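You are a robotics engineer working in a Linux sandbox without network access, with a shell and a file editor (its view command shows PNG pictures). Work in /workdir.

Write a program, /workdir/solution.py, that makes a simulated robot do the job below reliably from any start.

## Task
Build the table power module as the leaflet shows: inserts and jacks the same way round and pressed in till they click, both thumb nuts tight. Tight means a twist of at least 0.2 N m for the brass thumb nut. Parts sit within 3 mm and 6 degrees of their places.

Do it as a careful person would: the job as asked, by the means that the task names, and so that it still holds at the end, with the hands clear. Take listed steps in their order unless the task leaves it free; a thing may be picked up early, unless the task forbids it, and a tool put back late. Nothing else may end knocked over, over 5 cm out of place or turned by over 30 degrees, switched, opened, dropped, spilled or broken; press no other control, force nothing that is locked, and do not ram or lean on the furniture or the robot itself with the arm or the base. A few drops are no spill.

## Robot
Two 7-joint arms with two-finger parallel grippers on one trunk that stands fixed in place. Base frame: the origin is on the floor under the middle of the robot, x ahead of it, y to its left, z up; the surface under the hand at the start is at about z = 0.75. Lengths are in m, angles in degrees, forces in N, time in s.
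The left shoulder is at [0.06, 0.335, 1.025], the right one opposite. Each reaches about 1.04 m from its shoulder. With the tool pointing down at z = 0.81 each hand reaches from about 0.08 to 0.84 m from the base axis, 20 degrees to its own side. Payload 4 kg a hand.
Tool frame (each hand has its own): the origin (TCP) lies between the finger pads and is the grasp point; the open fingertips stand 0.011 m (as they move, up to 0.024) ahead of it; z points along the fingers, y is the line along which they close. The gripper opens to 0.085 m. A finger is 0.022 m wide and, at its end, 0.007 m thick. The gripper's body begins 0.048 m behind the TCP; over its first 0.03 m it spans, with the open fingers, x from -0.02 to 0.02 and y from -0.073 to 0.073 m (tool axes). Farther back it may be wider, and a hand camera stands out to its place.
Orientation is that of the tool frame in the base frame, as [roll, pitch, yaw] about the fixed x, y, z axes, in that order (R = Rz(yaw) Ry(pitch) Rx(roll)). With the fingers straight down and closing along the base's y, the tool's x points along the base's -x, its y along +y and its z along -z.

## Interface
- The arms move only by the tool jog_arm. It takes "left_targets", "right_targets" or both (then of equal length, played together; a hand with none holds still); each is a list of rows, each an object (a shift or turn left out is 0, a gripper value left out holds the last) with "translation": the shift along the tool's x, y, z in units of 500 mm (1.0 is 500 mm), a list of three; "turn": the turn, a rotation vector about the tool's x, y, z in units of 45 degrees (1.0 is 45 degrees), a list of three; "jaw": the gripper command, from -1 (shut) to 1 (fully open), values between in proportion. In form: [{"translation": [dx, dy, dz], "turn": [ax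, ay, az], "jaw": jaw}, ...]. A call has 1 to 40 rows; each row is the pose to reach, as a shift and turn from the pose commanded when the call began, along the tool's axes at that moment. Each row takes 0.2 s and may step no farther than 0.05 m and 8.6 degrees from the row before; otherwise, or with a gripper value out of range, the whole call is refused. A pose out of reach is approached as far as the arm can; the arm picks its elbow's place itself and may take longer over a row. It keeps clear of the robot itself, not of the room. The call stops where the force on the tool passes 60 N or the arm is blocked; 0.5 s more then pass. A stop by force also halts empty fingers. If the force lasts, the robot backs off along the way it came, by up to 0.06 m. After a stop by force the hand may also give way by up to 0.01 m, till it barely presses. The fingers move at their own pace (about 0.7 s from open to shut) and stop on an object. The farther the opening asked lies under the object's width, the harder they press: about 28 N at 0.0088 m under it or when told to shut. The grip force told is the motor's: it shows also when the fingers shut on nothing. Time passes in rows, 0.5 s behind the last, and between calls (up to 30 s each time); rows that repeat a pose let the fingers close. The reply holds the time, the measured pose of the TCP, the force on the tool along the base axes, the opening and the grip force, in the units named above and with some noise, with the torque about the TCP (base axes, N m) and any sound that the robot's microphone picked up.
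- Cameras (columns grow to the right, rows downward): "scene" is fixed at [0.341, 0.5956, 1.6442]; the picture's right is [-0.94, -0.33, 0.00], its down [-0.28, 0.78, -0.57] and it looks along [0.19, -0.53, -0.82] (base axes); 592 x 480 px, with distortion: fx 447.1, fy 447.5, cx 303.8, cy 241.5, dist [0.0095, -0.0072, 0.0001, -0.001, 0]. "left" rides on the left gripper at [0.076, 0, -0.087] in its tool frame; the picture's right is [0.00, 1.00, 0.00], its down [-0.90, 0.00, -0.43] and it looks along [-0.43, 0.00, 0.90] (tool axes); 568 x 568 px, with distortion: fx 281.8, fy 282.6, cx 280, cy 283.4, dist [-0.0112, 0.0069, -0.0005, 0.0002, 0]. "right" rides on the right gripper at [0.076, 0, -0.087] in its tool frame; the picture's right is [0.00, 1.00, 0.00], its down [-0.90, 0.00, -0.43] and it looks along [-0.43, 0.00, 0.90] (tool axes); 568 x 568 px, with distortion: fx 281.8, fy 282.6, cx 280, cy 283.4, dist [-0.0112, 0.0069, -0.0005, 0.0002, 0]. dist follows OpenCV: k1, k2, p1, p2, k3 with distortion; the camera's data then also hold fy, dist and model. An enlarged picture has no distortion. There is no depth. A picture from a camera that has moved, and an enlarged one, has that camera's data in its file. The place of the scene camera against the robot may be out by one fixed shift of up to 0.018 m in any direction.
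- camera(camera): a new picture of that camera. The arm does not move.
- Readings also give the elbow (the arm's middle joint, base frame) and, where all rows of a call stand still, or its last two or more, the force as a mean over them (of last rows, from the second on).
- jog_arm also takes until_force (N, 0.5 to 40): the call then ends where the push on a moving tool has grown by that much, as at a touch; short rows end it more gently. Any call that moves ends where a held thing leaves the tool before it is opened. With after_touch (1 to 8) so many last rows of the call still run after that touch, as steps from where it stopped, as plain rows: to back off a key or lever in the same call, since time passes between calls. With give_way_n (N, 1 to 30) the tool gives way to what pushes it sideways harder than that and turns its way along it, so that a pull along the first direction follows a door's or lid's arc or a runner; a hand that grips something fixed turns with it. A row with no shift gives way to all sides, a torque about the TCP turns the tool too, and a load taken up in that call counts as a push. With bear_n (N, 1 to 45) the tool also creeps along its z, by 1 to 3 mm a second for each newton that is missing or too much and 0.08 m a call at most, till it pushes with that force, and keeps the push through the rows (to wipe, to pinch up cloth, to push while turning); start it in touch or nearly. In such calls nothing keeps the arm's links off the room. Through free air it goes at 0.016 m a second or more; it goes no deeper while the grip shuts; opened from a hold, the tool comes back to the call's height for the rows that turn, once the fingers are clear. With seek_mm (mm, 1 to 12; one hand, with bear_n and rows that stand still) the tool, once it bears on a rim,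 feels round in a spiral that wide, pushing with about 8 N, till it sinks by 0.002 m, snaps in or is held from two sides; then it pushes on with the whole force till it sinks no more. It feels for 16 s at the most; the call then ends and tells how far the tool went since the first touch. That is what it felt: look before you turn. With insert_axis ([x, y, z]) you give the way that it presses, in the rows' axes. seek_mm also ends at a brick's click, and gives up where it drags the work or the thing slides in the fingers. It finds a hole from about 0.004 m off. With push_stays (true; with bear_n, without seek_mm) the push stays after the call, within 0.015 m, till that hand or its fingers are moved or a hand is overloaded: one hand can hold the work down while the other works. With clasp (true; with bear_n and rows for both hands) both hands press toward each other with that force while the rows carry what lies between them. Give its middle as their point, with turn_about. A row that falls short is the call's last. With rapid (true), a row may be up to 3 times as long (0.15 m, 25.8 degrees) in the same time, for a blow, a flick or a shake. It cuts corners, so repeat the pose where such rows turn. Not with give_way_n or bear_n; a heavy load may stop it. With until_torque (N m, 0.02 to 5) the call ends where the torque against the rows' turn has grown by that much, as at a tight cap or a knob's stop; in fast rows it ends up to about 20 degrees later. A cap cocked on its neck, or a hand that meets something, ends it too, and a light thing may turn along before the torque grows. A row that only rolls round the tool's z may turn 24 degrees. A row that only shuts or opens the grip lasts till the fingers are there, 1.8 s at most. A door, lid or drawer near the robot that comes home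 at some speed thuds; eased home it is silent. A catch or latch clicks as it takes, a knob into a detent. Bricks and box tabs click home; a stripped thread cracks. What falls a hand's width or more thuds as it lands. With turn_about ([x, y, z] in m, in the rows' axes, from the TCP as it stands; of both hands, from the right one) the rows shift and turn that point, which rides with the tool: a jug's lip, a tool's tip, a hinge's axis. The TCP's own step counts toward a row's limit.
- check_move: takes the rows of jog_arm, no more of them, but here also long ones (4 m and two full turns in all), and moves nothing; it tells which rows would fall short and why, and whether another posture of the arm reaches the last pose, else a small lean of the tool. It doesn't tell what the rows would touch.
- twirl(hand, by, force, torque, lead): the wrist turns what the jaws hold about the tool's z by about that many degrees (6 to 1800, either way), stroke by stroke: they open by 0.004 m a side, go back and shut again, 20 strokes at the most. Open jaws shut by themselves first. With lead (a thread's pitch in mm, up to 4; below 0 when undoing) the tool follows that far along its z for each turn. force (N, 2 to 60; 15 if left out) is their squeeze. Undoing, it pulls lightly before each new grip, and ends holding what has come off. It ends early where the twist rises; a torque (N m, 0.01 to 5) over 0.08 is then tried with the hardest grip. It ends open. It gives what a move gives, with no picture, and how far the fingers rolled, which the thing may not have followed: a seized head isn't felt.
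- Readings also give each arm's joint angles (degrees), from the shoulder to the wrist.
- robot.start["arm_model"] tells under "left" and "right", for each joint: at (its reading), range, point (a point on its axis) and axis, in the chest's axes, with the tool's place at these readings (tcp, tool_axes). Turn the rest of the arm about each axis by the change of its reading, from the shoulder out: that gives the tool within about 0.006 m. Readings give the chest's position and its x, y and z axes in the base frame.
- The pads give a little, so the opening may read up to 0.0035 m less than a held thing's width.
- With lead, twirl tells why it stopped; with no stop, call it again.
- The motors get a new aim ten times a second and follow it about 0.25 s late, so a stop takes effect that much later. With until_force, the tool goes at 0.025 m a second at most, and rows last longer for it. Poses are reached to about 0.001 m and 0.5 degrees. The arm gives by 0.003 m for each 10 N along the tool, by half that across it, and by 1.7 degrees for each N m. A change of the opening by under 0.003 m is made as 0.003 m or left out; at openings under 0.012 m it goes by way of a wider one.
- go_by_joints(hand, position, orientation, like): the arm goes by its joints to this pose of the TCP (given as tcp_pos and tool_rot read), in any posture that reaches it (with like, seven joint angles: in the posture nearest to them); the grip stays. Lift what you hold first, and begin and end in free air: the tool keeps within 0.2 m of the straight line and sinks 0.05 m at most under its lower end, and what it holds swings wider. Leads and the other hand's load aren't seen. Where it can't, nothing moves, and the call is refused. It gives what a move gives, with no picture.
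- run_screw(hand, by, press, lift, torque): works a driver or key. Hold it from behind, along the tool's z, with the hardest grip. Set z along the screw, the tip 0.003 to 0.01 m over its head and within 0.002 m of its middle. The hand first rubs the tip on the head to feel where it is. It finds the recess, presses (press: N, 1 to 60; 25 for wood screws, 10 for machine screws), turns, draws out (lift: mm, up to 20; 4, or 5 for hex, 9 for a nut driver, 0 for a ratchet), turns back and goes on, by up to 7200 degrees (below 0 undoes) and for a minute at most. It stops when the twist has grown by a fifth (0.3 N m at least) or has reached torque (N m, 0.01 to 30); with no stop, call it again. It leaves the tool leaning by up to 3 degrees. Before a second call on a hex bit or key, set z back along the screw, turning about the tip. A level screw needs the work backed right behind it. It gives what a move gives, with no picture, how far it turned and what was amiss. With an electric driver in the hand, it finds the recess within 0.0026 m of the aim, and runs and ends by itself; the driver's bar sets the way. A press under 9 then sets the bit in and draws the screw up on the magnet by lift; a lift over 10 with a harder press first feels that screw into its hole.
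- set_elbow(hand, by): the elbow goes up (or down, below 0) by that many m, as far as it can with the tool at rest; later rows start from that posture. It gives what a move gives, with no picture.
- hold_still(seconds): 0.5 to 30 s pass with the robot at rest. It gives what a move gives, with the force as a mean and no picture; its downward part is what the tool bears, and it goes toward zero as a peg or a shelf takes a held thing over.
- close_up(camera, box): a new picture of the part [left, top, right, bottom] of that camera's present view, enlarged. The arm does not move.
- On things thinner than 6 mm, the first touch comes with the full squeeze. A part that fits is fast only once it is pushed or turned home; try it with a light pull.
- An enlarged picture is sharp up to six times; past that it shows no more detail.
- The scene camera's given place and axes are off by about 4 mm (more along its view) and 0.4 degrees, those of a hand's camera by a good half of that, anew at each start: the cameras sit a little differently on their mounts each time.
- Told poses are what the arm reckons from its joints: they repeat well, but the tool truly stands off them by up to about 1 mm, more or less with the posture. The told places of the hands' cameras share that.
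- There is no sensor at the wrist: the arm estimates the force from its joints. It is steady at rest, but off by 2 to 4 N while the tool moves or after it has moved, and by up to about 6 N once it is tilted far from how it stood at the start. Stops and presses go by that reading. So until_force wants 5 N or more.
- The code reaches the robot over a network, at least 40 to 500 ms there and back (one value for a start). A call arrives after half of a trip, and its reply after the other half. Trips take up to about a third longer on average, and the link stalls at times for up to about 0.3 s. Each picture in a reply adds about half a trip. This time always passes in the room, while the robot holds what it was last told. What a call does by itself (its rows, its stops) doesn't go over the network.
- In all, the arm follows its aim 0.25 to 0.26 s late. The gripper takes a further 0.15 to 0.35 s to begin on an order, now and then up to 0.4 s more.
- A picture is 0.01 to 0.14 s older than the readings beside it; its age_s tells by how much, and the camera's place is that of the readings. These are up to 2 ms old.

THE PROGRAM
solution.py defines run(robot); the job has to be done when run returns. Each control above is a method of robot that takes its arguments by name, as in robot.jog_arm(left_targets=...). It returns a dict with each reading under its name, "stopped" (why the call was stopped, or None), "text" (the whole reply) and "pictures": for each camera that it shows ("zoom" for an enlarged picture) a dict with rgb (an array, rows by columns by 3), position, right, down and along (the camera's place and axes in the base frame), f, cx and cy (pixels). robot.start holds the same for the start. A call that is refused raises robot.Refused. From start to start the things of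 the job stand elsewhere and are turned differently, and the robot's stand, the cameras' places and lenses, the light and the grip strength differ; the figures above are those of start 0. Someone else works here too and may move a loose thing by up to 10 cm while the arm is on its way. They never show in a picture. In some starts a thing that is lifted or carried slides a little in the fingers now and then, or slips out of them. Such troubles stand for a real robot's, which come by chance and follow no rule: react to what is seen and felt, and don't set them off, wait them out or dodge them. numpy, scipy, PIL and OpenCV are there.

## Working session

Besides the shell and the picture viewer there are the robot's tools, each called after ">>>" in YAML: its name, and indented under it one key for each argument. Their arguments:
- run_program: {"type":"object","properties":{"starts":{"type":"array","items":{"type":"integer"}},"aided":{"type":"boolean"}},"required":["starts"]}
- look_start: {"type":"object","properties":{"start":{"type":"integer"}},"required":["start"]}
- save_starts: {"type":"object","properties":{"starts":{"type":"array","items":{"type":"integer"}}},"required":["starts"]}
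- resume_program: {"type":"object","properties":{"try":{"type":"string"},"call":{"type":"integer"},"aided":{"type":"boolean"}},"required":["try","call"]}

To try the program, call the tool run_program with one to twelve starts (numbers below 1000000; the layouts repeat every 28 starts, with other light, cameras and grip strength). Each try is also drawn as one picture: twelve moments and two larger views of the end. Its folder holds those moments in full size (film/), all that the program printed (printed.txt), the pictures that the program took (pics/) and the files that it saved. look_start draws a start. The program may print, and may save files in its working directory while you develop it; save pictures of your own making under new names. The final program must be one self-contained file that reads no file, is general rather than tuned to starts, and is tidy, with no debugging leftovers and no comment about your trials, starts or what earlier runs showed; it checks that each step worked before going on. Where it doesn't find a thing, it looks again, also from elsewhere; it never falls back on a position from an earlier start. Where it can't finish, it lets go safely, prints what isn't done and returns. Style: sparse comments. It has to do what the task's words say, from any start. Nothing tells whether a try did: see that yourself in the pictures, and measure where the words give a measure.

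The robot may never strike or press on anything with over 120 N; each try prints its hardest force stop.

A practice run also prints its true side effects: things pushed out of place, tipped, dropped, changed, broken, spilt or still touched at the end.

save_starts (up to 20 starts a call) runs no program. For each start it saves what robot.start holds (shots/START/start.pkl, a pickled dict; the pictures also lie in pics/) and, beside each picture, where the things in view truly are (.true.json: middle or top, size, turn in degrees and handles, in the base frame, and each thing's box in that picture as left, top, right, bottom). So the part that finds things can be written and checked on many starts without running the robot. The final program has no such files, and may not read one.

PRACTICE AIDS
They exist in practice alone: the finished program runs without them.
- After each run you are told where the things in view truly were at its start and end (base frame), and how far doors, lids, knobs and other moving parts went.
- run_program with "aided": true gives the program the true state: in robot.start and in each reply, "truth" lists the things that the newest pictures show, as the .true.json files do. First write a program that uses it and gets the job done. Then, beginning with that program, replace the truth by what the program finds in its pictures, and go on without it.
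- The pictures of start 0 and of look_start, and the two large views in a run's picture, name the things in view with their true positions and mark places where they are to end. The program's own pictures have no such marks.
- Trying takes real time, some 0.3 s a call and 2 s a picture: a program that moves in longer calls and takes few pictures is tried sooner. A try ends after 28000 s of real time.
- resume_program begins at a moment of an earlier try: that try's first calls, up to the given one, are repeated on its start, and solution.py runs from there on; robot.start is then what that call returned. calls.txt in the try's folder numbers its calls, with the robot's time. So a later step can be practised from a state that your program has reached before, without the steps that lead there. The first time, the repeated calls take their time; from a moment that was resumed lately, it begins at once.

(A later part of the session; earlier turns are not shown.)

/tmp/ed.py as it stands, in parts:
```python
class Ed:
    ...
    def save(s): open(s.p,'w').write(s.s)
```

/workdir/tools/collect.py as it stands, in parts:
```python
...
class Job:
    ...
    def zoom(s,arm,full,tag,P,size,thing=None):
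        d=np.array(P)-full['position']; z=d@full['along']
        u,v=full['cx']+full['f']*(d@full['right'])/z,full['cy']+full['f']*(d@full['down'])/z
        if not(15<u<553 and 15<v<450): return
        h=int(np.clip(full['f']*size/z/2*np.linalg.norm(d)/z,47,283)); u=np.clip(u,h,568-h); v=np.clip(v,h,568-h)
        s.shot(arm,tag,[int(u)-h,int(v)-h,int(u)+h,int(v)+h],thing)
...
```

```bash
cd /workdir && sed -n 1560,1890p solution.py
```

```text
        arm.load, arm.width = Part([(0, part.shape, held)]), arm.opening

    def carry(self, arm, tool):
        """Takes the load to a place over that pose of the tool."""
        arm.travel(arm.leaned(shifted(tool, max(CARRY - tool[2, 3], 0.06) * Z)))
        arm.check_load()

    def let_go(self, arm, slack=0.008):
        arm.relax(5)
        arm.grip(min(arm.opening + slack, OPEN))
        arm.load = None
        arm.lift_off()

    def put_down(self, arm, target):
        tool = target @ inverse(arm.load.pose)
        self.carry(arm, tool)
        arm.move([shifted(tool, 0.03 * Z)])
        arm.creep([shifted(tool, -0.5 * MM * Z)], limit=6, step=0.004)
        arm.relax()
        arm.check_load()
        placed = arm.pose @ arm.load.pose
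        self.let_go(arm, 0.012)
        return placed

    def hand_over(self, giver):
        """Turns the load over: the other hand takes it from its far side. Returns that arm."""
        taker, shape, grasp = self.arms[giver.side > 0], giver.load.shape, inverse(giver.load.pose)
        giver.travel(giver.either_way(pose(MEETING) @ turn(X, 90 * giver.side)), height=MEETING[2])
        giver.check_load()
        T = giver.pose @ giver.load.pose
        if shape is FRAME:
            T, grasp = T @ turn(Y, 180), shifted(grasp, -np.copysign(0.04, grasp[1, 3]) * Y)
        else:
            crosswise = turn(Z, angle_about(Z, X, grasp[:3, 1]))
            grasp = crosswise @ facing_down((tip_ahead(giver.width) - 2 * MM) * Z)
        tool = taker.either_way(T @ grasp)
        taker.travel(tool @ pose(-0.08 * Z), min(giver.width + 0.027, OPEN))
        if taker.creep([tool]):
            taker.grip(0)
        taken = abs(taker.opening - giver.width) < 0.003
        if taken:
            taker.load, taker.width = Part([(0, shape, inverse(tool) @ T)]), taker.opening
            giver.load, self.overturned = None, False
        empty = giver if taken else taker
        empty.grip(min(giver.width + 0.027, OPEN))
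        empty.move([empty.pose @ pose(-0.1 * Z)])
        if not taken:
            raise Trouble(f'the {shape.name} was missed by the other hand')
        taker.travel(taker.either_way(facing_down(MEETING - 0.08 * X, 90)))
        taker.check_load()
        return taker

    def measure_load(self, arm, views):
        """Fits the load, taking it to have slid in the fingers only where the pictures clearly say so."""
        shape, axes, expected = arm.load.shape, arm.pose[:3, :3], arm.pose @ arm.load.pose
        firm = refine(shape, expected, views, (0.0007, 0.001, 0.0007, 0.01, 0.02, 0.02), axes)
        starts = [shifted(turned(expected, turn(axes[:, 1], pitch)), slide * axes[:, 2])
                  for pitch, slide in ((0, 0), (10, 0.002), (-10, 0.002), (0, 0.005))]
        play = (0.01, 0.001, 0.01, 10 if shape is FRAME else 0.01, 20, 0.02)
        slid = best(refine(shape, T, views, play, axes, (5, 5, 3, 2, 1.3, 0.8, 0.6)) for T in starts)
        fit = slid if slid.evidence > 1.12 * firm.evidence + 2 else firm
        if fit.evidence > 10:
            arm.load.pose = inverse(arm.pose) @ fit.pose
        if fit.evidence <= 10 or apart(fit.pose, expected)[1] > 14:
            raise Trouble(f'the {shape.name} has shifted in the fingers')
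        others = [] if shape in (NUT, FRAME) else QUARTERS
        if any(Fit(shape, fit.pose @ quarter, views).evidence > fit.evidence + 8 for quarter in others):
            raise Trouble(f'the {shape.name} is the wrong way round in the hand')

    def aim(self, arm, place):
        """Looks at the load and at the module; returns the pose of the tool that puts the load in its place."""
        scene, load = self.scene, arm.load
        self.carry(arm, scene.channel @ place @ inverse(load.pose))
        view, middle = self.picture(arm), (arm.pose @ load.pose)[:3, 3]
        if load.shape is FRAME:
            return self.sight_frame(arm, view) @ place @ inverse(load.pose)
        views = [view, self.close_up(arm, view, (scene.channel @ place)[:3, 3], 0.15)]
        self.measure_load(arm, [self.close_up(arm, view, middle, 2.2 * np.linalg.norm(load.shape.half) + 0.01)])
        channel = self.register(views, load.shape.boxes.moved(arm.pose @ load.pose).grown(2 * MM))
        return channel @ place @ inverse(load.pose)

    def sight_frame(self, arm, own_view):
        """The hand's own camera cannot see the frame's ends, so the other hand's camera helps from two angles."""
        helper, expected = self.arms[arm.side > 0], arm.pose @ arm.load.pose
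        end = expected[:3, 3] + STUD * MM * helper.side * Y
        frame = FRAME.boxes.moved(expected).grown(4 * MM)
        hand = hand_boxes(arm.opening).moved(arm.pose).grown(5 * MM)
        sightings = []
        for beyond, height in ((0.045, 1.05), (0.11, 0.96)):
            place = end * (1, 1, 0) + (-0.03, beyond * helper.side, height)
            helper.travel(helper.leaned(facing_down(place, 180 + 90 * helper.side)), OPEN)
            view = self.picture(helper)
            sightings.append([view, self.close_up(helper, view, end - 0.02 * Z, 0.16)])
        self.park(helper)
        theirs, own = [self.register(views, frame + hand) for views in sightings], self.register([own_view], frame)
        for channel, views in zip(theirs, sightings):
            for view in views:
                view.camera, view.hand = own @ inverse(channel) @ view.camera, view.hand + hand
        self.measure_load(arm, [own_view] + [views[1] for views in sightings])
        return own

    def lower(self, arm, place):
        """Feeds the load over the rim, down to where it catches."""
        rim, passed, catch = feed(arm.load.shape)
        for _ in range(3):
            tool = self.aim(arm, place)
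            arm.move([shifted(tool, (rim + 0.007) * Z)])
            arm.creep([shifted(tool, (rim + 0.005) * Z), shifted(tool, (catch - MM) * Z)], step=0.0025)
            arm.check_load()
            stuck = 0
            while stuck < 2 and arm.pose[2, 3] - tool[2, 3] > passed:
                before = arm.pose[2, 3]
                arm.bear(10, 8, **({'seek_mm': 4} if stuck else {}))
                arm.relax()
                arm.check_load()
                stuck = 0 if before - arm.pose[2, 3] > 2 * MM else stuck + 1
            if stuck < 2:
                return
        raise Trouble(f'the {arm.load.shape.name} does not go on')

    def press(self, arm, forces):
        """Pushes down harder and harder until there is a click."""
        clicks = self.clicks
        for force in forces:
            if self.clicks == clicks:
                arm.bear(force, 8)
        arm.relax(5)
        return self.clicks > clicks

    def holds_fast(self, arm):
        """A light pull."""
        before = arm.pose[2, 3]
        arm.rise(0.005)
        fast = arm.pose[2, 3] - before < 0.0015
        arm.rise(-0.005)
        return fast

    def bring(self, shape, place):
        """Takes a part to its place, if need be by way of a rest, and lets go; tells whether it is known to be fast."""
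        yaws, snaps = {FRAME: (0, 180), NUT: range(0, 360, 30)}.get(shape, (0,)), shape not in (FRAME, NUT)
        for _ in range(7):
            channel = self.scene.channel
            plan = self.approach(shape, np.array([channel @ place @ turn(Z, yaw) for yaw in yaws]))
            arm = plan.arm
            self.take(plan)
            if hub_up(plan.part) or (plan.part.shape is FRAME and self.overturned):
                self.set_aside(self.hand_over(arm))
                continue
            if shape is not FRAME and apart(plan.part.pose, channel @ place)[0] < 0.008 and self.holds_fast(arm):
                self.offered = True
                self.let_go(arm, 0.007)
                return snaps
            if plan.final:
                self.offered = True
                self.lower(arm, inverse(channel) @ plan.target)
                clicked = snaps and self.press(arm, (28, 36))
                self.let_go(arm, 0.007)
                return clicked
            placed = self.put_down(arm, plan.target)
            self.scene.loose.append(plan.part.moved(placed @ inverse(plan.part.pose)))
        raise Trouble(f'the {shape.name} could not be turned the right way')

    def inspect(self, arm, shape, place):
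        """Looks at a place; the part's pose and its height above the place, or None if it does not sit there."""
        scene, catch = self.scene, feed(shape)[2]
        goal = scene.channel @ place
        offset = (-0.03, 0, 0.23) if shape is FRAME else (0.02, 0, 0.085 - place[2, 3])
        arm.travel(arm.leaned(facing_down(goal[:3, 3] + offset)), 0.06)
        view = self.picture(arm)
        ends = (STUD * MM, -STUD * MM) if shape is FRAME else (0,)
        views = [self.close_up(arm, view, apply(goal, end * Y), 0.1) for end in ends]
        room = shape.boxes.moved(shifted(goal, catch / 2 * Z)).grown(catch / 2 + MM)
        goal = self.register([view] + views, room) @ place
        boxes = scene.module.boxes.moved(goal @ inverse(place)).grown(-MM)
        fit = best(refine(shape, shifted(goal, height * Z), views, (2e-4, 2e-4, 0.01, 0.3, 0.3, 0.3), boxes=boxes)
                   for height in np.arange(0, catch + MM, 0.002))
        offset = apply(inverse(goal) @ fit.pose, np.outer(ends, Y)) - np.outer(ends, Y)
        seen = convincing(fit, view, boxes, True) if shape is NUT else fit.body > 0.5 and fit.mark > 0.5
        near = np.all(np.abs(offset - catch / 2 * Z) < catch / 2 * Z + 0.003)
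        upright = shape is not FRAME or not countersunk(fit.pose, views)
        return (fit.pose, offset[0, 2]) if seen and near and upright else None

    def nearer_arm(self, point):
        return min(self.arms, key=lambda arm: np.linalg.norm(point - arm.shoulder) + 0.02 * arm.parked)

    def secure(self, shape, place):
        """Checks a part that was left at its place and makes it fast; tells whether it now is."""
        arm = self.nearer_arm((self.scene.channel @ place)[:3, 3])
        sitting = self.inspect(arm, shape, place)
        if sitting is None:
            self.offered = False
            return False
        if shape is FRAME:
            return True
        if shape is NUT:
            tight = self.screw_down(arm, *sitting)
            sitting = self.inspect(arm, shape, place)
            return tight and sitting is not None and sitting[1] < 0.002
        if self.push_home(arm, shape, sitting[0]):
            return True
        self.scene.loose.append(Part([(0, shape, sitting[0])]))
        self.offered = False
        return False

    def push_home(self, arm, shape, T):
        """Presses on the part's top with the fingertips, on an insert to either side of a rocker."""
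        opening = 0.03 if shape in INSERTS else 0.0
        tool = arm.leaned(facing_down(T[:3, 3] + (shape.half[2] + tip_ahead(opening)) * Z))
        arm.travel(shifted(tool, 0.015 * Z), opening)
        arm.creep([shifted(tool, -MM * Z)], step=0.0025)
        clicked = self.press(arm, (32, 44))
        arm.lift_off()
        return clicked

    def screw_down(self, arm, T, height):
        """Turns the nut in half turns, by its upper rim so as to pass over the jack; tells whether it got tight."""
        tool = arm.leaned(facing_down(T[:3, 3] + (tip_ahead(0.026) + 1.5 * MM) * Z), REACH - 0.005)
        tool = arm.with_roll(tool[:3, 3], tool[:3, 2], -STROKE / 2 * arm.side)
        arm.travel(arm.leaned(shifted(tool, 0.025 * Z), REACH), NUT_OPEN)
        if not arm.creep([tool]):
            raise Trouble('the fingers met something beside the thumb nut')
        arm.grip(0)
        strokes, resisted = int(np.clip(np.ceil(height / LEAD) + 2, 0, FREE_STROKES)), 0
        for stroke in range(strokes + 8):
            if abs(arm.opening - 0.0255) > 0.002:
                self.let_go(arm, 0.008)
                raise Trouble('the thumb nut was missed on its stud')
            if stroke < strokes:
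                arm.jog([row(angle, 2 * LEAD * angle / STROKE) for angle in np.linspace(0, STROKE, 9)[1:]])
            else:
                resisted = resisted + 1 if self.resists(arm) else 0
            if resisted == 2:
                break
            again = -LEAD * (stroke < strokes)
            arm.jog([row(opening=NUT_OPEN)] + [row(angle, -0.01) for angle in np.linspace(0, -STROKE, 9)]
                    + [row(-STROKE, again)] * 2 + [row(-STROKE, again, 0)])
        self.let_go(arm, 0.01)
        return resisted == 2

    def resists(self, arm):
        """A slow stroke; tells whether the twist rose to that of a tight nut, over which the fingers then slip."""
        start = arm.pose
        stopped = arm.jog([row(angle) for angle in np.linspace(0, STROKE, 41)[1:]], until_torque=TIGHT)['stopped']
        if stopped:
            rest = STROKE / 2 + wrap(STROKE / 2 - angle_about(start[:3, 2], start[:3, 0], arm.pose[:3, 0]))
            arm.jog([row(angle) for angle in np.linspace(0, rest, min(int(abs(rest) / 4.5) + 2, 41))[1:]])
        return bool(stopped) and 'torque' in stopped

    def set_aside(self, arm):
        part = Part([(0, arm.load.shape, arm.pose @ arm.load.pose)])
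        targets = rest_poses(self.scene, part, levelled(part.shape, part.pose)[2, :3])
        if not len(targets):
            raise Trouble(f'there is no free place for the {part.shape.name}')
        tools = targets @ inverse(arm.load.pose)
        placed = self.put_down(arm, targets[np.argmin(arm.strain(tools) + arm.detour(tools))])
        self.scene.loose.append(Part([(0, part.shape, placed)]))
        self.offered = False

    def free_hands(self):
        """Puts down what a hand still holds and lifts the hands off the work."""
        for arm in self.arms:
            try:
                arm.relax()
                if arm.load is not None:
                    arm.grip(0)
                    arm.check_load()
                    self.set_aside(arm)
            except Trouble as trouble:
                print(f'While freeing the {arm.name} hand: {trouble}')
            if arm.load is not None:
                arm.creep([shifted(arm.pose, (TABLE + 0.02 - arm.pose[2, 3]) * Z)])
            if arm.pose[2, 3] < CARRY - 0.01 or arm.load is not None:
                self.let_go(arm, 0.007)

    def step(self, shape, place):
        """Fits one part, trying again after a trouble."""
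        self.offered, patience = False, 8
        while patience > 0:
            try:
                if self.offered and self.secure(shape, place):
                    return
                if not self.offered and (self.bring(shape, place) or self.secure(shape, place)):
                    return
                patience -= 1
            except (Trouble, ValueError) as trouble:
                print(f'Trying again: {trouble}')
                patience -= 4 if isinstance(trouble, Missing) else 1
                self.free_hands()
                if isinstance(trouble, Lost):
                    self.scene.channel = self.find_channel()[0]
            self.searched = False
        raise Trouble(f'the {shape.name} could not be fitted')

    def press_again(self):
        """After the sound of a catch letting go, presses on what was fitted until that has clicked back."""
        for shape, place in reversed(self.scene.built):
            if self.pops > 0 and shape not in (FRAME, NUT):
                T = self.scene.channel @ place
                self.pops -= self.push_home(self.nearer_arm(T[:3, 3]), shape, T)
        self.pops = 0

    def work(self):
        channel, views = self.find_channel()
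        self.scene = Scene(channel)
        for arm, view in zip(self.arms, views):
            self.calibrate(arm, view)
            self.look_out(arm, *LOOKOUTS[0])
        while self.steps:
            self.step(*self.steps[0])
            self.scene.add(*self.steps.pop(0))
            self.press_again()

    def withdraw(self):
        arm = self.arms[1]
        arm.travel(arm.leaned(facing_down((0.56, 0.03, 1.12), lean=9)), OPEN)


def run(robot):
    job = Job(robot)
    for stage in (job.work, job.free_hands, job.withdraw):
        try:
            stage()
        except Exception as trouble:
            print(f'Stopped: {trouble}')
    print('Not done: ' + ', '.join(shape.name for shape, _ in job.steps) if job.steps else 'The module is built.')
```

>>> run_program:
  starts: [274,275,276,277,278,279,280,281,282,283]

```text
start 274: the program ran to its end; ended at 955 s after 397 calls; force stops 0; side effects: none; picture: runs/032_start274/film.png
truly, at the start (base frame, m): face frame middle [0.437, -0.02, 0.764], turned -109.0 degrees; switch insert middle [0.687, -0.388, 0.777], turned 89.0 degrees; socket insert middle [0.762, 0.249, 0.775], turned -108.0 degrees; socket insert middle [0.629, 0.249, 0.777], turned 138.0 degrees; socket insert middle [0.719, 0.082, 0.777], turned -89.0 degrees; charger insert middle [0.5, 0.278, 0.777], turned 151.0 degrees; data insert middle [0.719, -0.125, 0.777], turned -1.0 degrees; yellow data jack middle [0.708, -0.215, 0.765], turned -6.0 degrees; green data jack middle [0.733, -0.357, 0.765], turned -35.0 degrees; brass thumb nut middle [0.683, 0.015, 0.765], turned -6.0 degrees; brass thumb nut middle [0.489, -0.418, 0.765], turned 127.0 degrees; power module channel middle [0.607, -0.041,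 0.791], turned -90.0 degrees; green work board middle [0.597, -0.05, 0.754], turned -90.0 degrees
truly, at the end (base frame, m): face frame middle [0.606, -0.051, 0.802], turned -90.0 degrees; switch insert middle [0.607, 0.07, 0.789], turned -90.0 degrees; socket insert middle [0.606, -0.074, 0.789], turned -90.0 degrees; socket insert middle [0.606, 0.022, 0.789], turned -90.0 degrees; socket insert middle [0.606, -0.026, 0.789], turned -90.0 degrees; charger insert middle [0.606, -0.122, 0.789], turned -90.0 degrees; data insert middle [0.606, -0.17, 0.789], turned -90.0 degrees; yellow data jack middle [0.606, -0.16, 0.806], turned -90.0 degrees; green data jack middle [0.606, -0.181, 0.806], turned -91.0 degrees; brass thumb nut middle [0.607, 0.114, 0.815], turned -34.0 degrees; brass thumb nut middle [0.606, -0.214, 0.815], turned 129.0 degrees; power module channel middle [0.606, -0.041, 0.791], turned -90.0 degrees; green work board middle [0.597, -0.05, 0.754], turned -90.0 degrees; power module leaflet middle [0.857, -0.05, 0.883], turned -90.0 degrees
The module is built.

start 275: the program ran to its end; ended at 860 s after 398 calls; force stops 0; side effects: none; picture: runs/032_start275/film.png
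truly, at the start (base frame, m): face frame middle [0.492, 0.15, 0.764], turned -90.0 degrees; switch insert middle [0.729, -0.18, 0.777], turned -21.0 degrees; socket insert middle [0.475, 0.477, 0.777], turned -99.0 degrees; socket insert middle [0.671, 0.483, 0.777], turned -29.0 degrees; socket insert middle [0.698, 0.215, 0.777], turned -103.0 degrees; charger insert middle [0.491, 0.394, 0.777], turned 96.0 degrees; data insert middle [0.446, -0.155, 0.777], turned 83.0 degrees; yellow data jack middle [0.715, 0.107, 0.765], turned -80.0 degrees; green data jack middle [0.595, -0.27, 0.758], turned -99.0 degrees; brass thumb nut middle [0.7, 0.37, 0.765], turned 175.0 degrees; brass thumb nut middle [0.531, -0.14, 0.765], turned -156.0 degrees; power module channel middle [0.607, 0.159, 0.791], turned -90.0 degrees; green work board middle [0.597, 0.15, 0.754], turned -90.0 degrees
truly, at the end (base frame, m): face frame middle [0.607, 0.149, 0.802], turned -90.0 degrees; switch insert middle [0.608, 0.27, 0.789], turned -90.0 degrees; socket insert middle [0.607, 0.126, 0.789], turned -90.0 degrees; socket insert middle [0.608, 0.222, 0.789], turned -90.0 degrees; socket insert middle [0.608, 0.174, 0.789], turned -90.0 degrees; charger insert middle [0.607, 0.078, 0.789], turned -90.0 degrees; data insert middle [0.607, 0.03, 0.789], turned -90.0 degrees; yellow data jack middle [0.607, 0.04, 0.806], turned -90.0 degrees; green data jack middle [0.607, 0.019, 0.806], turned -90.0 degrees; brass thumb nut middle [0.608, 0.314, 0.815], turned 146.0 degrees; brass thumb nut middle [0.607, -0.014, 0.815], turned -155.0 degrees; power module channel middle [0.608, 0.159, 0.791], turned -90.0 degrees; green work board middle [0.598, 0.15, 0.754], turned -90.0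 degrees; power module leaflet middle [0.857, 0.15, 0.883], turned -90.0 degrees
Trying again: the socket insert was missed
The module is built.

start 276: the program ran to its end; ended at 860 s after 392 calls; force stops 0; side effects: none; picture: runs/032_start276/film.png
truly, at the start (base frame, m): face frame middle [0.542, 0.1, 0.764], turned -90.0 degrees; switch insert middle [0.759, -0.287, 0.777], turned 143.0 degrees; socket insert middle [0.618, 0.485, 0.777], turned 26.0 degrees; socket insert middle [0.7, 0.344, 0.777], turned 89.0 degrees; socket insert middle [0.51, 0.45, 0.777], turned -20.0 degrees; charger insert middle [0.794, 0.381, 0.777], turned -152.0 degrees; data insert middle [0.663, -0.274, 0.777], turned 100.0 degrees; yellow data jack middle [0.821, -0.167, 0.758], turned -20.0 degrees; green data jack middle [0.748, -0.225, 0.765], turned -92.0 degrees; brass thumb nut middle [0.595, 0.423, 0.765], turned -105.0 degrees; brass thumb nut middle [0.533, -0.239, 0.765], turned -150.0 degrees; mobile phone middle [0.65, -0.665, 0.754], turned -6.0 degrees; wireless charging pad middle [0.66, -0.525, 0.755], turned -90.0 degrees; power module channel middle [0.657, 0.109, 0.791], turned -90.0 degrees; green work board middle [0.647, 0.1, 0.754], turned -90.0 degrees
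truly, at the end (base frame, m): face frame middle [0.657, 0.099, 0.802], turned -91.0 degrees; switch insert middle [0.658, 0.22, 0.789], turned -90.0 degrees; socket insert middle [0.657, 0.076, 0.789], turned -90.0 degrees; socket insert middle [0.658, 0.172, 0.789], turned -90.0 degrees; socket insert middle [0.657, 0.124, 0.789], turned -91.0 degrees; charger insert middle [0.656, 0.028, 0.789], turned -90.0 degrees; data insert middle [0.656, -0.02, 0.789], turned -91.0 degrees; yellow data jack middle [0.656, -0.01, 0.806], turned -91.0 degrees; green data jack middle [0.656, -0.031, 0.806], turned -90.0 degrees; brass thumb nut middle [0.658, 0.264, 0.815], turned -132.0 degrees; brass thumb nut middle [0.656, -0.064, 0.815], turned -147.0 degrees; power module channel middle [0.657, 0.109, 0.791], turned -90.0 degrees; green work board middle [0.647, 0.1, 0.754], turned -90.0 degrees; power module leaflet middle [0.907, 0.1, 0.883], turned -90.0 degrees
The module is built.

start 277: the program ran to its end; ended at 1069 s after 459 calls; force stops 0; side effects: none; picture: runs/032_start277/film.png
truly, at the start (base frame, m): face frame middle [0.575, -0.056, 0.764], turned -94.0 degrees; switch insert middle [0.752, -0.365, 0.777], turned -139.0 degrees; socket insert middle [0.535, 0.276, 0.776], turned 130.0 degrees; socket insert middle [0.815, 0.007, 0.777], turned 123.0 degrees; socket insert middle [0.768, 0.283, 0.777], turned -63.0 degrees; charger insert middle [0.648, 0.36, 0.775], turned 173.0 degrees; data insert middle [0.614, -0.292, 0.777], turned -7.0 degrees; yellow data jack middle [0.766, -0.442, 0.765], turned -116.0 degrees; green data jack middle [0.843, -0.388, 0.765], turned -26.0 degrees; brass thumb nut middle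 [0.68, 0.267, 0.765], turned -42.0 degrees; brass thumb nut middle [0.647, -0.403, 0.765], turned -73.0 degrees
truly, at the end (base frame, m): face frame middle [0.706, -0.05, 0.802], turned -90.0 degrees; switch insert middle [0.706, 0.07, 0.789], turned -90.0 degrees; socket insert middle [0.706, -0.026, 0.789], turned -90.0 degrees; socket insert middle [0.706, -0.074, 0.789], turned -90.0 degrees; socket insert middle [0.706, 0.022, 0.789], turned -90.0 degrees; charger insert middle [0.706, -0.122, 0.789], turned -90.0 degrees; data insert middle [0.706, -0.17, 0.789], turned -90.0 degrees; yellow data jack middle [0.706, -0.16, 0.806], turned -90.0 degrees; green data jack middle [0.706, -0.181, 0.806], turned -90.0 degrees; brass thumb nut middle [0.706, 0.114, 0.815], turned -67.0 degrees; brass thumb nut middle [0.706, -0.214, 0.815], turned -68.0 degrees; power module channel middle [0.706, -0.041, 0.791], turned -90.0 degrees; green work board middle [0.697, -0.05, 0.754], turned -90.0 degrees
Trying again: the socket insert was missed
The module is built.

start 278: the program ran to its end; ended at 1060 s after 452 calls; force stops 0; side effects: none; picture: runs/032_start278/film.png
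truly, at the start (base frame, m): face frame middle [0.592, -0.05, 0.764], turned -90.0 degrees; switch insert middle [0.658, -0.427, 0.777], turned -113.0 degrees; socket insert middle [0.785, 0.276, 0.777], turned -113.0 degrees; socket insert middle [0.797, 0.057, 0.777], turned -114.0 degrees; socket insert middle [0.578, 0.194, 0.777], turned -34.0 degrees; charger insert middle [0.627, 0.344, 0.777], turned 19.0 degrees; data insert middle [0.701, -0.347, 0.777], turned -118.0 degrees; yellow data jack middle [0.56, -0.369, 0.765], turned -157.0 degrees; green data jack middle [0.621, -0.346, 0.765], turned 112.0 degrees; brass thumb nut middle [0.704, 0.26, 0.765], turned -166.0 degrees; brass thumb nut middle [0.528, -0.27, 0.763], turned 91.0 degrees; power module channel middle [0.707, -0.041, 0.791], turned -90.0 degrees; green work board middle [0.697, -0.05, 0.754], turned -90.0 degrees
truly, at the end (base frame, m): face frame middle [0.709, -0.05, 0.802], turned -90.0 degrees; switch insert middle [0.708, 0.07, 0.789], turned -90.0 degrees; socket insert middle [0.708, -0.026, 0.789], turned -90.0 degrees; socket insert middle [0.708, -0.074, 0.789], turned -90.0 degrees; socket insert middle [0.708, 0.022, 0.789], turned -90.0 degrees; charger insert middle [0.708, -0.122, 0.789], turned -90.0 degrees; data insert middle [0.707, -0.17, 0.789], turned -90.0 degrees; yellow data jack middle [0.707, -0.159, 0.806], turned -90.0 degrees; green data jack middle [0.707, -0.18, 0.806], turned -90.0 degrees; brass thumb nut middle [0.709, 0.114, 0.815], turned -167.0 degrees; brass thumb nut middle [0.707, -0.214, 0.815], turned 73.0 degrees; power module channel middle [0.708, -0.041, 0.791], turned -90.0 degrees; green work board middle [0.698, -0.05, 0.754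], turned -90.0 degrees
Trying again: the left arm was stopped: stopped in row 7 (left hand): the held thing left the tool; the commanded pose is now the measured one
While freeing the left hand: the thumb nut slipped out
The module is built.

start 279: the program ran to its end; ended at 932 s after 434 calls; force stops 0; side effects: none; picture: runs/032_start279/film.png
truly, at the start (base frame, m): face frame middle [0.492, 0.0, 0.764], turned -90.0 degrees; switch insert middle [0.764, -0.287, 0.774], turned 81.0 degrees; socket insert middle [0.569, 0.257, 0.777], turned 89.0 degrees; socket insert middle [0.702, 0.369, 0.777], turned -149.0 degrees; socket insert middle [0.715, 0.143, 0.777], turned -105.0 degrees; charger insert middle [0.503, 0.341, 0.777], turned -36.0 degrees; data insert middle [0.575, -0.227, 0.777], turned 161.0 degrees; yellow data jack middle [0.483, -0.207, 0.765], turned -102.0 degrees; green data jack middle [0.736, -0.046, 0.765], turned 137.0 degrees; brass thumb nut middle [0.751, 0.266, 0.765], turned -176.0 degrees; brass thumb nut middle [0.67, -0.305, 0.765], turned 149.0 degrees; power module channel middle [0.607, 0.009, 0.791], turned -90.0 degrees; green work board middle [0.597, 0.0, 0.754], turned -90.0 degrees
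truly, at the end (base frame, m): face frame middle [0.607, 0.0, 0.802], turned -90.0 degrees; switch insert middle [0.607, 0.12, 0.789], turned -90.0 degrees; socket insert middle [0.607, -0.024, 0.789], turned -90.0 degrees; socket insert middle [0.607, 0.072, 0.789], turned -90.0 degrees; socket insert middle [0.607, 0.024, 0.789], turned -90.0 degrees; charger insert middle [0.607, -0.072, 0.789], turned -90.0 degrees; data insert middle [0.608, -0.12, 0.789], turned -90.0 degrees; yellow data jack middle [0.607, -0.109, 0.806], turned -90.0 degrees; green data jack middle [0.608, -0.13, 0.806], turned -90.0 degrees; brass thumb nut middle [0.607, 0.164, 0.815], turned 162.0 degrees; brass thumb nut middle [0.608, -0.164, 0.815], turned 157.0 degrees; power module channel middle [0.607, 0.009, 0.791], turned -90.0 degrees; green work board middle [0.597, 0.0, 0.754], turned -90.0 degrees; power module leaflet middle [0.857, 0.0, 0.883], turned -90.0 degrees
Trying again: the left arm was stopped: stopped in row 5 (left hand): the held thing left the tool; the commanded pose is now the measured one
While freeing the left hand: the socket insert slipped out
Trying again: the left arm was stopped: stopped in row 4 (left hand): the held thing left the tool; the commanded pose is now the measured one
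While freeing the left hand: the charger insert slipped out
Trying again: the yellow jack was missed
The module is built.

start 280: the program ran to its end; ended at 920 s after 384 calls; force stops 0; side effects: none; picture: runs/032_start280/film.png
truly, at the start (base frame, m): face frame middle [0.492, 0.05, 0.764], turned -90.0 degrees; switch insert middle [0.698, 0.12, 0.777], turned -63.0 degrees; socket insert middle [0.632, 0.375, 0.777], turned -59.0 degrees; socket insert middle [0.763, 0.309, 0.775], turned -55.0 degrees; socket insert middle [0.523, 0.315, 0.777], turned -121.0 degrees; charger insert middle [0.531, 0.446, 0.777], turned 119.0 degrees; data insert middle [0.674, -0.275, 0.777], turned 29.0 degrees; yellow data jack middle [0.631, -0.346, 0.765], turned -116.0 degrees; green data jack middle [0.497, -0.265, 0.765], turned -60.0 degrees; brass thumb nut middle [0.461, 0.384, 0.765], turned -110.0 degrees; brass thumb nut middle [0.607, -0.191, 0.765], turned -131.0 degrees; power module channel middle [0.607, 0.059, 0.791], turned -90.0 degrees; green work board middle [0.597, 0.05, 0.754], turned -90.0 degrees; power module leaflet middle [0.857, 0.05, 0.883], turned -90.0 degrees
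truly, at the end (base frame, m): face frame middle [0.607, 0.049, 0.802], turned -90.0 degrees; switch insert middle [0.608, 0.17, 0.789], turned -90.0 degrees; socket insert middle [0.608, 0.074, 0.789], turned -90.0 degrees; socket insert middle [0.608, 0.026, 0.789], turned -90.0 degrees; socket insert middle [0.608, 0.122, 0.789], turned -90.0 degrees; charger insert middle [0.607, -0.022, 0.789], turned -90.0 degrees; data insert middle [0.607, -0.07, 0.789], turned -90.0 degrees; yellow data jack middle [0.607, -0.059, 0.806], turned -90.0 degrees; green data jack middle [0.607, -0.08, 0.806], turned -90.0 degrees; brass thumb nut middle [0.608, 0.214, 0.815], turned -172.0 degrees; brass thumb nut middle [0.607, -0.114, 0.815], turned -137.0 degrees; power module channel middle [0.608, 0.059, 0.791], turned -90.0 degrees; green work board middle [0.598, 0.05, 0.754], turned -90.0 degrees; power module leaflet middle [0.857, 0.05, 0.883], turned -90.0 degrees
Trying again: the left arm was stopped: stopped in row 4 (left hand): the held thing left the tool; the commanded pose is now the measured one
While freeing the left hand: the socket insert slipped out
The module is built.

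start 281: the program ran to its end; ended at 1205 s after 471 calls; force stops 0; side effects: none; picture: runs/032_start281/film.png
truly, at the start (base frame, m): face frame middle [0.555, -0.088, 0.764], turned -93.0 degrees; switch insert middle [0.768, -0.059, 0.777], turned 24.0 degrees; socket insert middle [0.482, 0.174, 0.775], turned 7.0 degrees; socket insert middle [0.734, 0.34, 0.777], turned -70.0 degrees; socket insert middle [0.621, 0.313, 0.777], turned -144.0 degrees; charger insert middle [0.526, 0.286, 0.777], turned 116.0 degrees; data insert middle [0.532, -0.369, 0.777], turned -155.0 degrees; yellow data jack middle [0.776, -0.167, 0.765], turned -48.0 degrees; green data jack middle [0.735, -0.181, 0.765], turned -96.0 degrees; brass thumb nut middle [0.759, 0.279, 0.765], turned 64.0 degrees; brass thumb nut middle [0.697, -0.458, 0.761], turned -69.0 degrees; power module channel middle [0.657, -0.041, 0.791], turned -90.0 degrees; green work board middle [0.647, -0.05, 0.754], turned -90.0 degrees
truly, at the end (base frame, m): face frame middle [0.655, -0.051, 0.802], turned -90.0 degrees; switch insert middle [0.657, 0.07, 0.789], turned -91.0 degrees; socket insert middle [0.656, -0.074, 0.789], turned -90.0 degrees; socket insert middle [0.656, 0.022, 0.789], turned -90.0 degrees; socket insert middle [0.656, -0.026, 0.789], turned -91.0 degrees; charger insert middle [0.655, -0.122, 0.789], turned -90.0 degrees; data insert middle [0.655, -0.17, 0.789], turned -90.0 degrees; yellow data jack middle [0.655, -0.16, 0.806], turned -90.0 degrees; green data jack middle [0.655, -0.181, 0.806], turned -90.0 degrees; brass thumb nut middle [0.657, 0.114, 0.815], turned 35.0 degrees; brass thumb nut middle [0.655, -0.214, 0.815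], turned 26.0 degrees; power module channel middle [0.656, -0.041, 0.791], turned -90.0 degrees; green work board middle [0.647, -0.05, 0.754], turned -90.0 degrees
Trying again: the left arm was stopped: stopped in row 9 (left hand): the held thing left the tool; the commanded pose is now the measured one
While freeing the left hand: the charger insert slipped out
Trying again: the charger insert was missed
Trying again: the right arm was stopped: stopped in row 20 (right hand): the held thing left the tool; the commanded pose is now the measured one
While freeing the right hand: the thumb nut slipped out
The module is built.

start 282: the program ran to its end; ended at 895 s after 399 calls; force stops 0; side effects: none; picture: runs/032_start282/film.png
truly, at the start (base frame, m): face frame middle [0.458, 0.157, 0.764], turned -108.0 degrees; switch insert middle [0.641, -0.186, 0.777], turned 77.0 degrees; socket insert middle [0.695, 0.201, 0.777], turned 77.0 degrees; socket insert middle [0.537, 0.498, 0.777], turned -62.0 degrees; socket insert middle [0.456, 0.448, 0.777], turned 69.0 degrees; data insert middle [0.625, -0.268, 0.777], turned 39.0 degrees; yellow data jack middle [0.498, -0.068, 0.765], turned 57.0 degrees; green data jack middle [0.528, -0.151, 0.765], turned -127.0 degrees; brass thumb nut middle [0.596, 0.424, 0.765], turned -14.0 degrees; brass thumb nut middle [0.506, -0.297, 0.765], turned 54.0 degrees; power module channel middle [0.607, 0.109, 0.791], turned -90.0 degrees; green work board middle [0.597, 0.1, 0.754], turned -90.0 degrees; power module leaflet middle [0.857, 0.1, 0.883], turned -90.0 degrees
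truly, at the end (base frame, m): face frame middle [0.607, 0.101, 0.802], turned -90.0 degrees; switch insert middle [0.608, 0.22, 0.789], turned -90.0 degrees; socket insert middle [0.608, 0.172, 0.789], turned -90.0 degrees; socket insert middle [0.608, 0.124, 0.789], turned -90.0 degrees; socket insert middle [0.608, 0.076, 0.789], turned -90.0 degrees; charger insert middle [0.608, 0.028, 0.789], turned -90.0 degrees; data insert middle [0.608, -0.02, 0.789], turned -90.0 degrees; yellow data jack middle [0.608, -0.01, 0.806], turned -90.0 degrees; green data jack middle [0.608, -0.031, 0.806], turned -90.0 degrees; brass thumb nut middle [0.608, 0.264, 0.815], turned -44.0 degrees; brass thumb nut middle [0.608, -0.064, 0.815], turned 55.0 degrees; power module channel middle [0.608, 0.109, 0.791], turned -90.0 degrees; green work board middle [0.597, 0.1, 0.754], turned -90.0 degrees; power module leaflet middle [0.857, 0.1, 0.883], turned -90.0 degrees
Trying again: the switch insert was missed
The module is built.

start 283: the program ran to its end; ended at 969 s after 424 calls; force stops 0; side effects: none; picture: runs/032_start283/film.png
truly, at the start (base frame, m): face frame middle [0.459, 0.094, 0.764], turned 105.0 degrees; switch insert middle [0.704, -0.076, 0.777], turned 102.0 degrees; socket insert middle [0.717, 0.06, 0.777], turned 19.0 degrees; socket insert middle [0.594, 0.259, 0.777], turned 82.0 degrees; socket insert middle [0.729, 0.349, 0.777], turned -145.0 degrees; charger insert middle [0.637, 0.322, 0.777], turned -83.0 degrees; data insert middle [0.431, -0.341, 0.775], turned 100.0 degrees; yellow data jack middle [0.548, -0.208, 0.765], turned 148.0 degrees; green data jack middle [0.509, -0.369, 0.765], turned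 -174.0 degrees; brass thumb nut middle [0.432, 0.312, 0.761], turned 154.0 degrees; brass thumb nut middle [0.527, -0.137, 0.765], turned -17.0 degrees; power module channel middle [0.607, 0.009, 0.791], turned -90.0 degrees; green work board middle [0.597, 0.0, 0.754], turned -90.0 degrees
truly, at the end (base frame, m): face frame middle [0.601, 0.001, 0.802], turned 92.0 degrees; switch insert middle [0.597, 0.121, 0.789], turned -87.0 degrees; socket insert middle [0.602, -0.023, 0.789], turned -88.0 degrees; socket insert middle [0.601, 0.025, 0.789], turned -87.0 degrees; socket insert middle [0.599, 0.073, 0.789], turned -88.0 degrees; charger insert middle [0.604, -0.071, 0.789], turned -88.0 degrees; data insert middle [0.606, -0.119, 0.789], turned -88.0 degrees; yellow data jack middle [0.606, -0.108, 0.806], turned -88.0 degrees; green data jack middle [0.606, -0.129, 0.806], turned -88.0 degrees; brass thumb nut middle [0.608, -0.163, 0.815], turned 24.0 degrees; brass thumb nut middle [0.595, 0.165, 0.815], turned -13.0 degrees; power module channel middle [0.601, 0.01, 0.791], turned -88.0 degrees; green work board middle [0.598, 0.0, 0.754], turned -90.0 degrees; power module leaflet middle [0.857, 0.0, 0.883], turned -90.0 degrees
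Trying again: the green jack slipped out
Trying again: the right arm was stopped: stopped in row 4 (right hand): the held thing left the tool; the commanded pose is now the measured one
While freeing the right hand: the face frame slipped out
Trying again: the thumb nut slipped out
The module is built.
```

View /workdir/runs/032_start283/film.png

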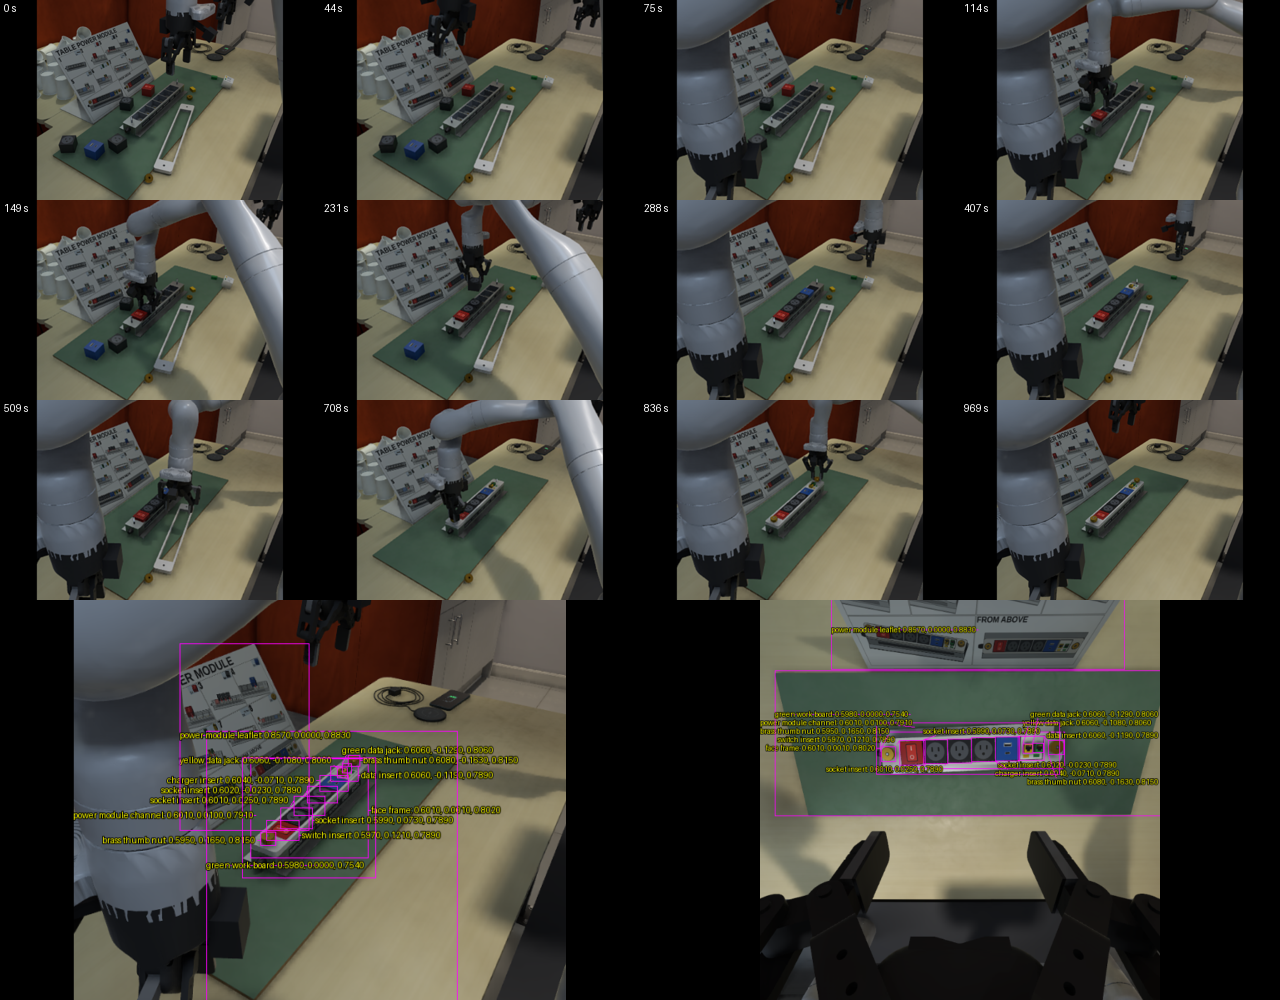

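```bash
cd /workdir && cp solution.py solution_032.bak && cp -r src src_032 && ls runs/032_start283 runs/032_start283/film && ls runs/032_start283/pics | tail -5 && head -c 1500 runs/032_start283/calls.txt && cat tools/show.py
```

```text
runs/032_start283:
calls.txt
film
film.png
pics
printed.txt
solution.py

runs/032_start283/film:
00_0s.png
01_44s.png
02_75s.png
03_114s.png
04_149s.png
05_231s.png
06_288s.png
07_407s.png
08_509s.png
09_708s.png
10_836s.png
11_969s.png
430_zoom.png
471_right.json
471_right.png
472_zoom.json
472_zoom.png
1 8.2 s go_by_joints
2 17.0 s go_by_joints
3 17.1 s camera
4 17.4 s camera
5 21.1 s jog_arm
6 24.7 s jog_arm
7 24.8 s camera
8 25.1 s close_up
9 28.7 s jog_arm
10 28.9 s camera
11 29.2 s close_up
12 32.8 s jog_arm
13 33.0 s camera
14 33.3 s close_up
15 37.9 s jog_arm
16 38.1 s camera
17 39.2 s close_up
18 39.5 s close_up
19 40.1 s close_up
20 41.5 s close_up
21 42.7 s close_up
22 44.2 s close_up
23 45.9 s close_up
24 49.4 s close_up
25 50.7 s close_up
26 52.1 s close_up
27 56.6 s jog_arm
28 60.8 s jog_arm
29 61.0 s camera
30 61.3 s close_up
31 65.7 s jog_arm
32 65.9 s camera
33 66.2 s close_up
34 69.8 s jog_arm
35 70.0 s camera
36 70.3 s close_up
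37 74.8 s jog_arm
38 75.0 s camera
39 75.4 s close_up
40 76.4 s close_up
41 82.1 s jog_arm
42 82.3 s camera
43 82.6 s close_up
44 86.5 s jog_arm
45 89.8 s jog_arm
46 92.5 s jog_arm
47 96.5 s jog_arm
48 99.4 s jog_arm
49 99.6 s camera
50 99.8 s close_up
51 100.1 s close_up
52 101.8 s jog_arm
53 105.7 s jog_arm
54 108.0 s jog_arm
55 110.1 s jog_arm
56 111.0 s jog_arm
57 112.7 s jog_arm
58 114.0 s jog_arm
59 119.6 s jog_arm
60 121.3 s jog_arm
61 124.2 s jog_arm
62 124.4 s camera
63 124.7 s close_up
64 126.5 s close_up
65 133.1 s jog_arm
66 136.3 s jog_arm
67 138.3 s jog_arm
68 141.3 s jog_arm
69 141.4 s camera
70 141.7 s close_up
71 142.0 s close_up
72 143.6 s jog_arm
73 147.1 s jog_arm
74 149.4 s jog_arm
75 151.5 s jog_arm
76 152.8 s jog_arm
77 153.9 s jog_arm
78 156.3 s jog_arm
79 156.5 s camera
80 156.8 s close_up
81 160.4 s jog_arm
import sys
exec(open('/workdir/tools/dev.py').read())
ims=[]
for a in sys.argv[3:]:
    r,cs=a.split(':'); K=kept(r)
    for c in cs.split(','):
        raw=c.endswith('r'); c=int(c.rstrip('r'))
        for k in K:
            if k['call']==c: ims.append(label(np.ascontiguousarray((255*(kview(k).rgb/255)**.7).astype('u1')),'#%d'%c) if raw else kdraw(k))
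sheet(ims,int(sys.argv[1]),int(sys.argv[2]),'view/a.png')
```

```bash
cd /workdir && cat > /tmp/ends.py <<'E'
import sys,glob,os
from PIL import Image, ImageDraw
import numpy as np
run=sys.argv[1]
ds=sorted(glob.glob(f'runs/{run}_start*'))
tiles=[]
for d in ds:
    fs=sorted(glob.glob(d+'/pics/*zoom.png'),key=lambda f:int(os.path.basename(f).split('_')[0]))
    cam=sorted([f for f in glob.glob(d+'/pics/*.png') if 'zoom' not in f],key=lambda f:int(os.path.basename(f).split('_')[0]))
    t=Image.new('RGB',(640,250))
    for i,f in enumerate([fs[-1],cam[-1]]):
        im=Image.open(f).convert('RGB')
        a=(255*(np.asarray(im)/255)**.75).astype('u1'); im=Image.fromarray(a)
        if i==0: t.paste(im.resize((250,250)),(0,0))
        else: t.paste(im.crop((0,60,568,424)).resize((390,250)),(250,0))
    ImageDraw.Draw(t).text((4,4),d[-3:],fill=(255,255,0))
    tiles.append(t)
W=Image.new('RGB',(1280,250*((len(tiles)+1)//2)))
for i,t in enumerate(tiles): W.paste(t,(640*(i%2),250*(i//2)))
W.save('view/ends.png')
E
python3 /tmp/ends.py 032; cat runs/032_start283/printed.txt; ls runs/032_start283/pics | wc -l
```

```text
Trying again: the green jack slipped out
Trying again: the right arm was stopped: stopped in row 4 (right hand): the held thing left the tool; the commanded pose is now the measured one
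While freeing the right hand: the face frame slipped out
Trying again: the thumb nut slipped out
The module is built.
252
```

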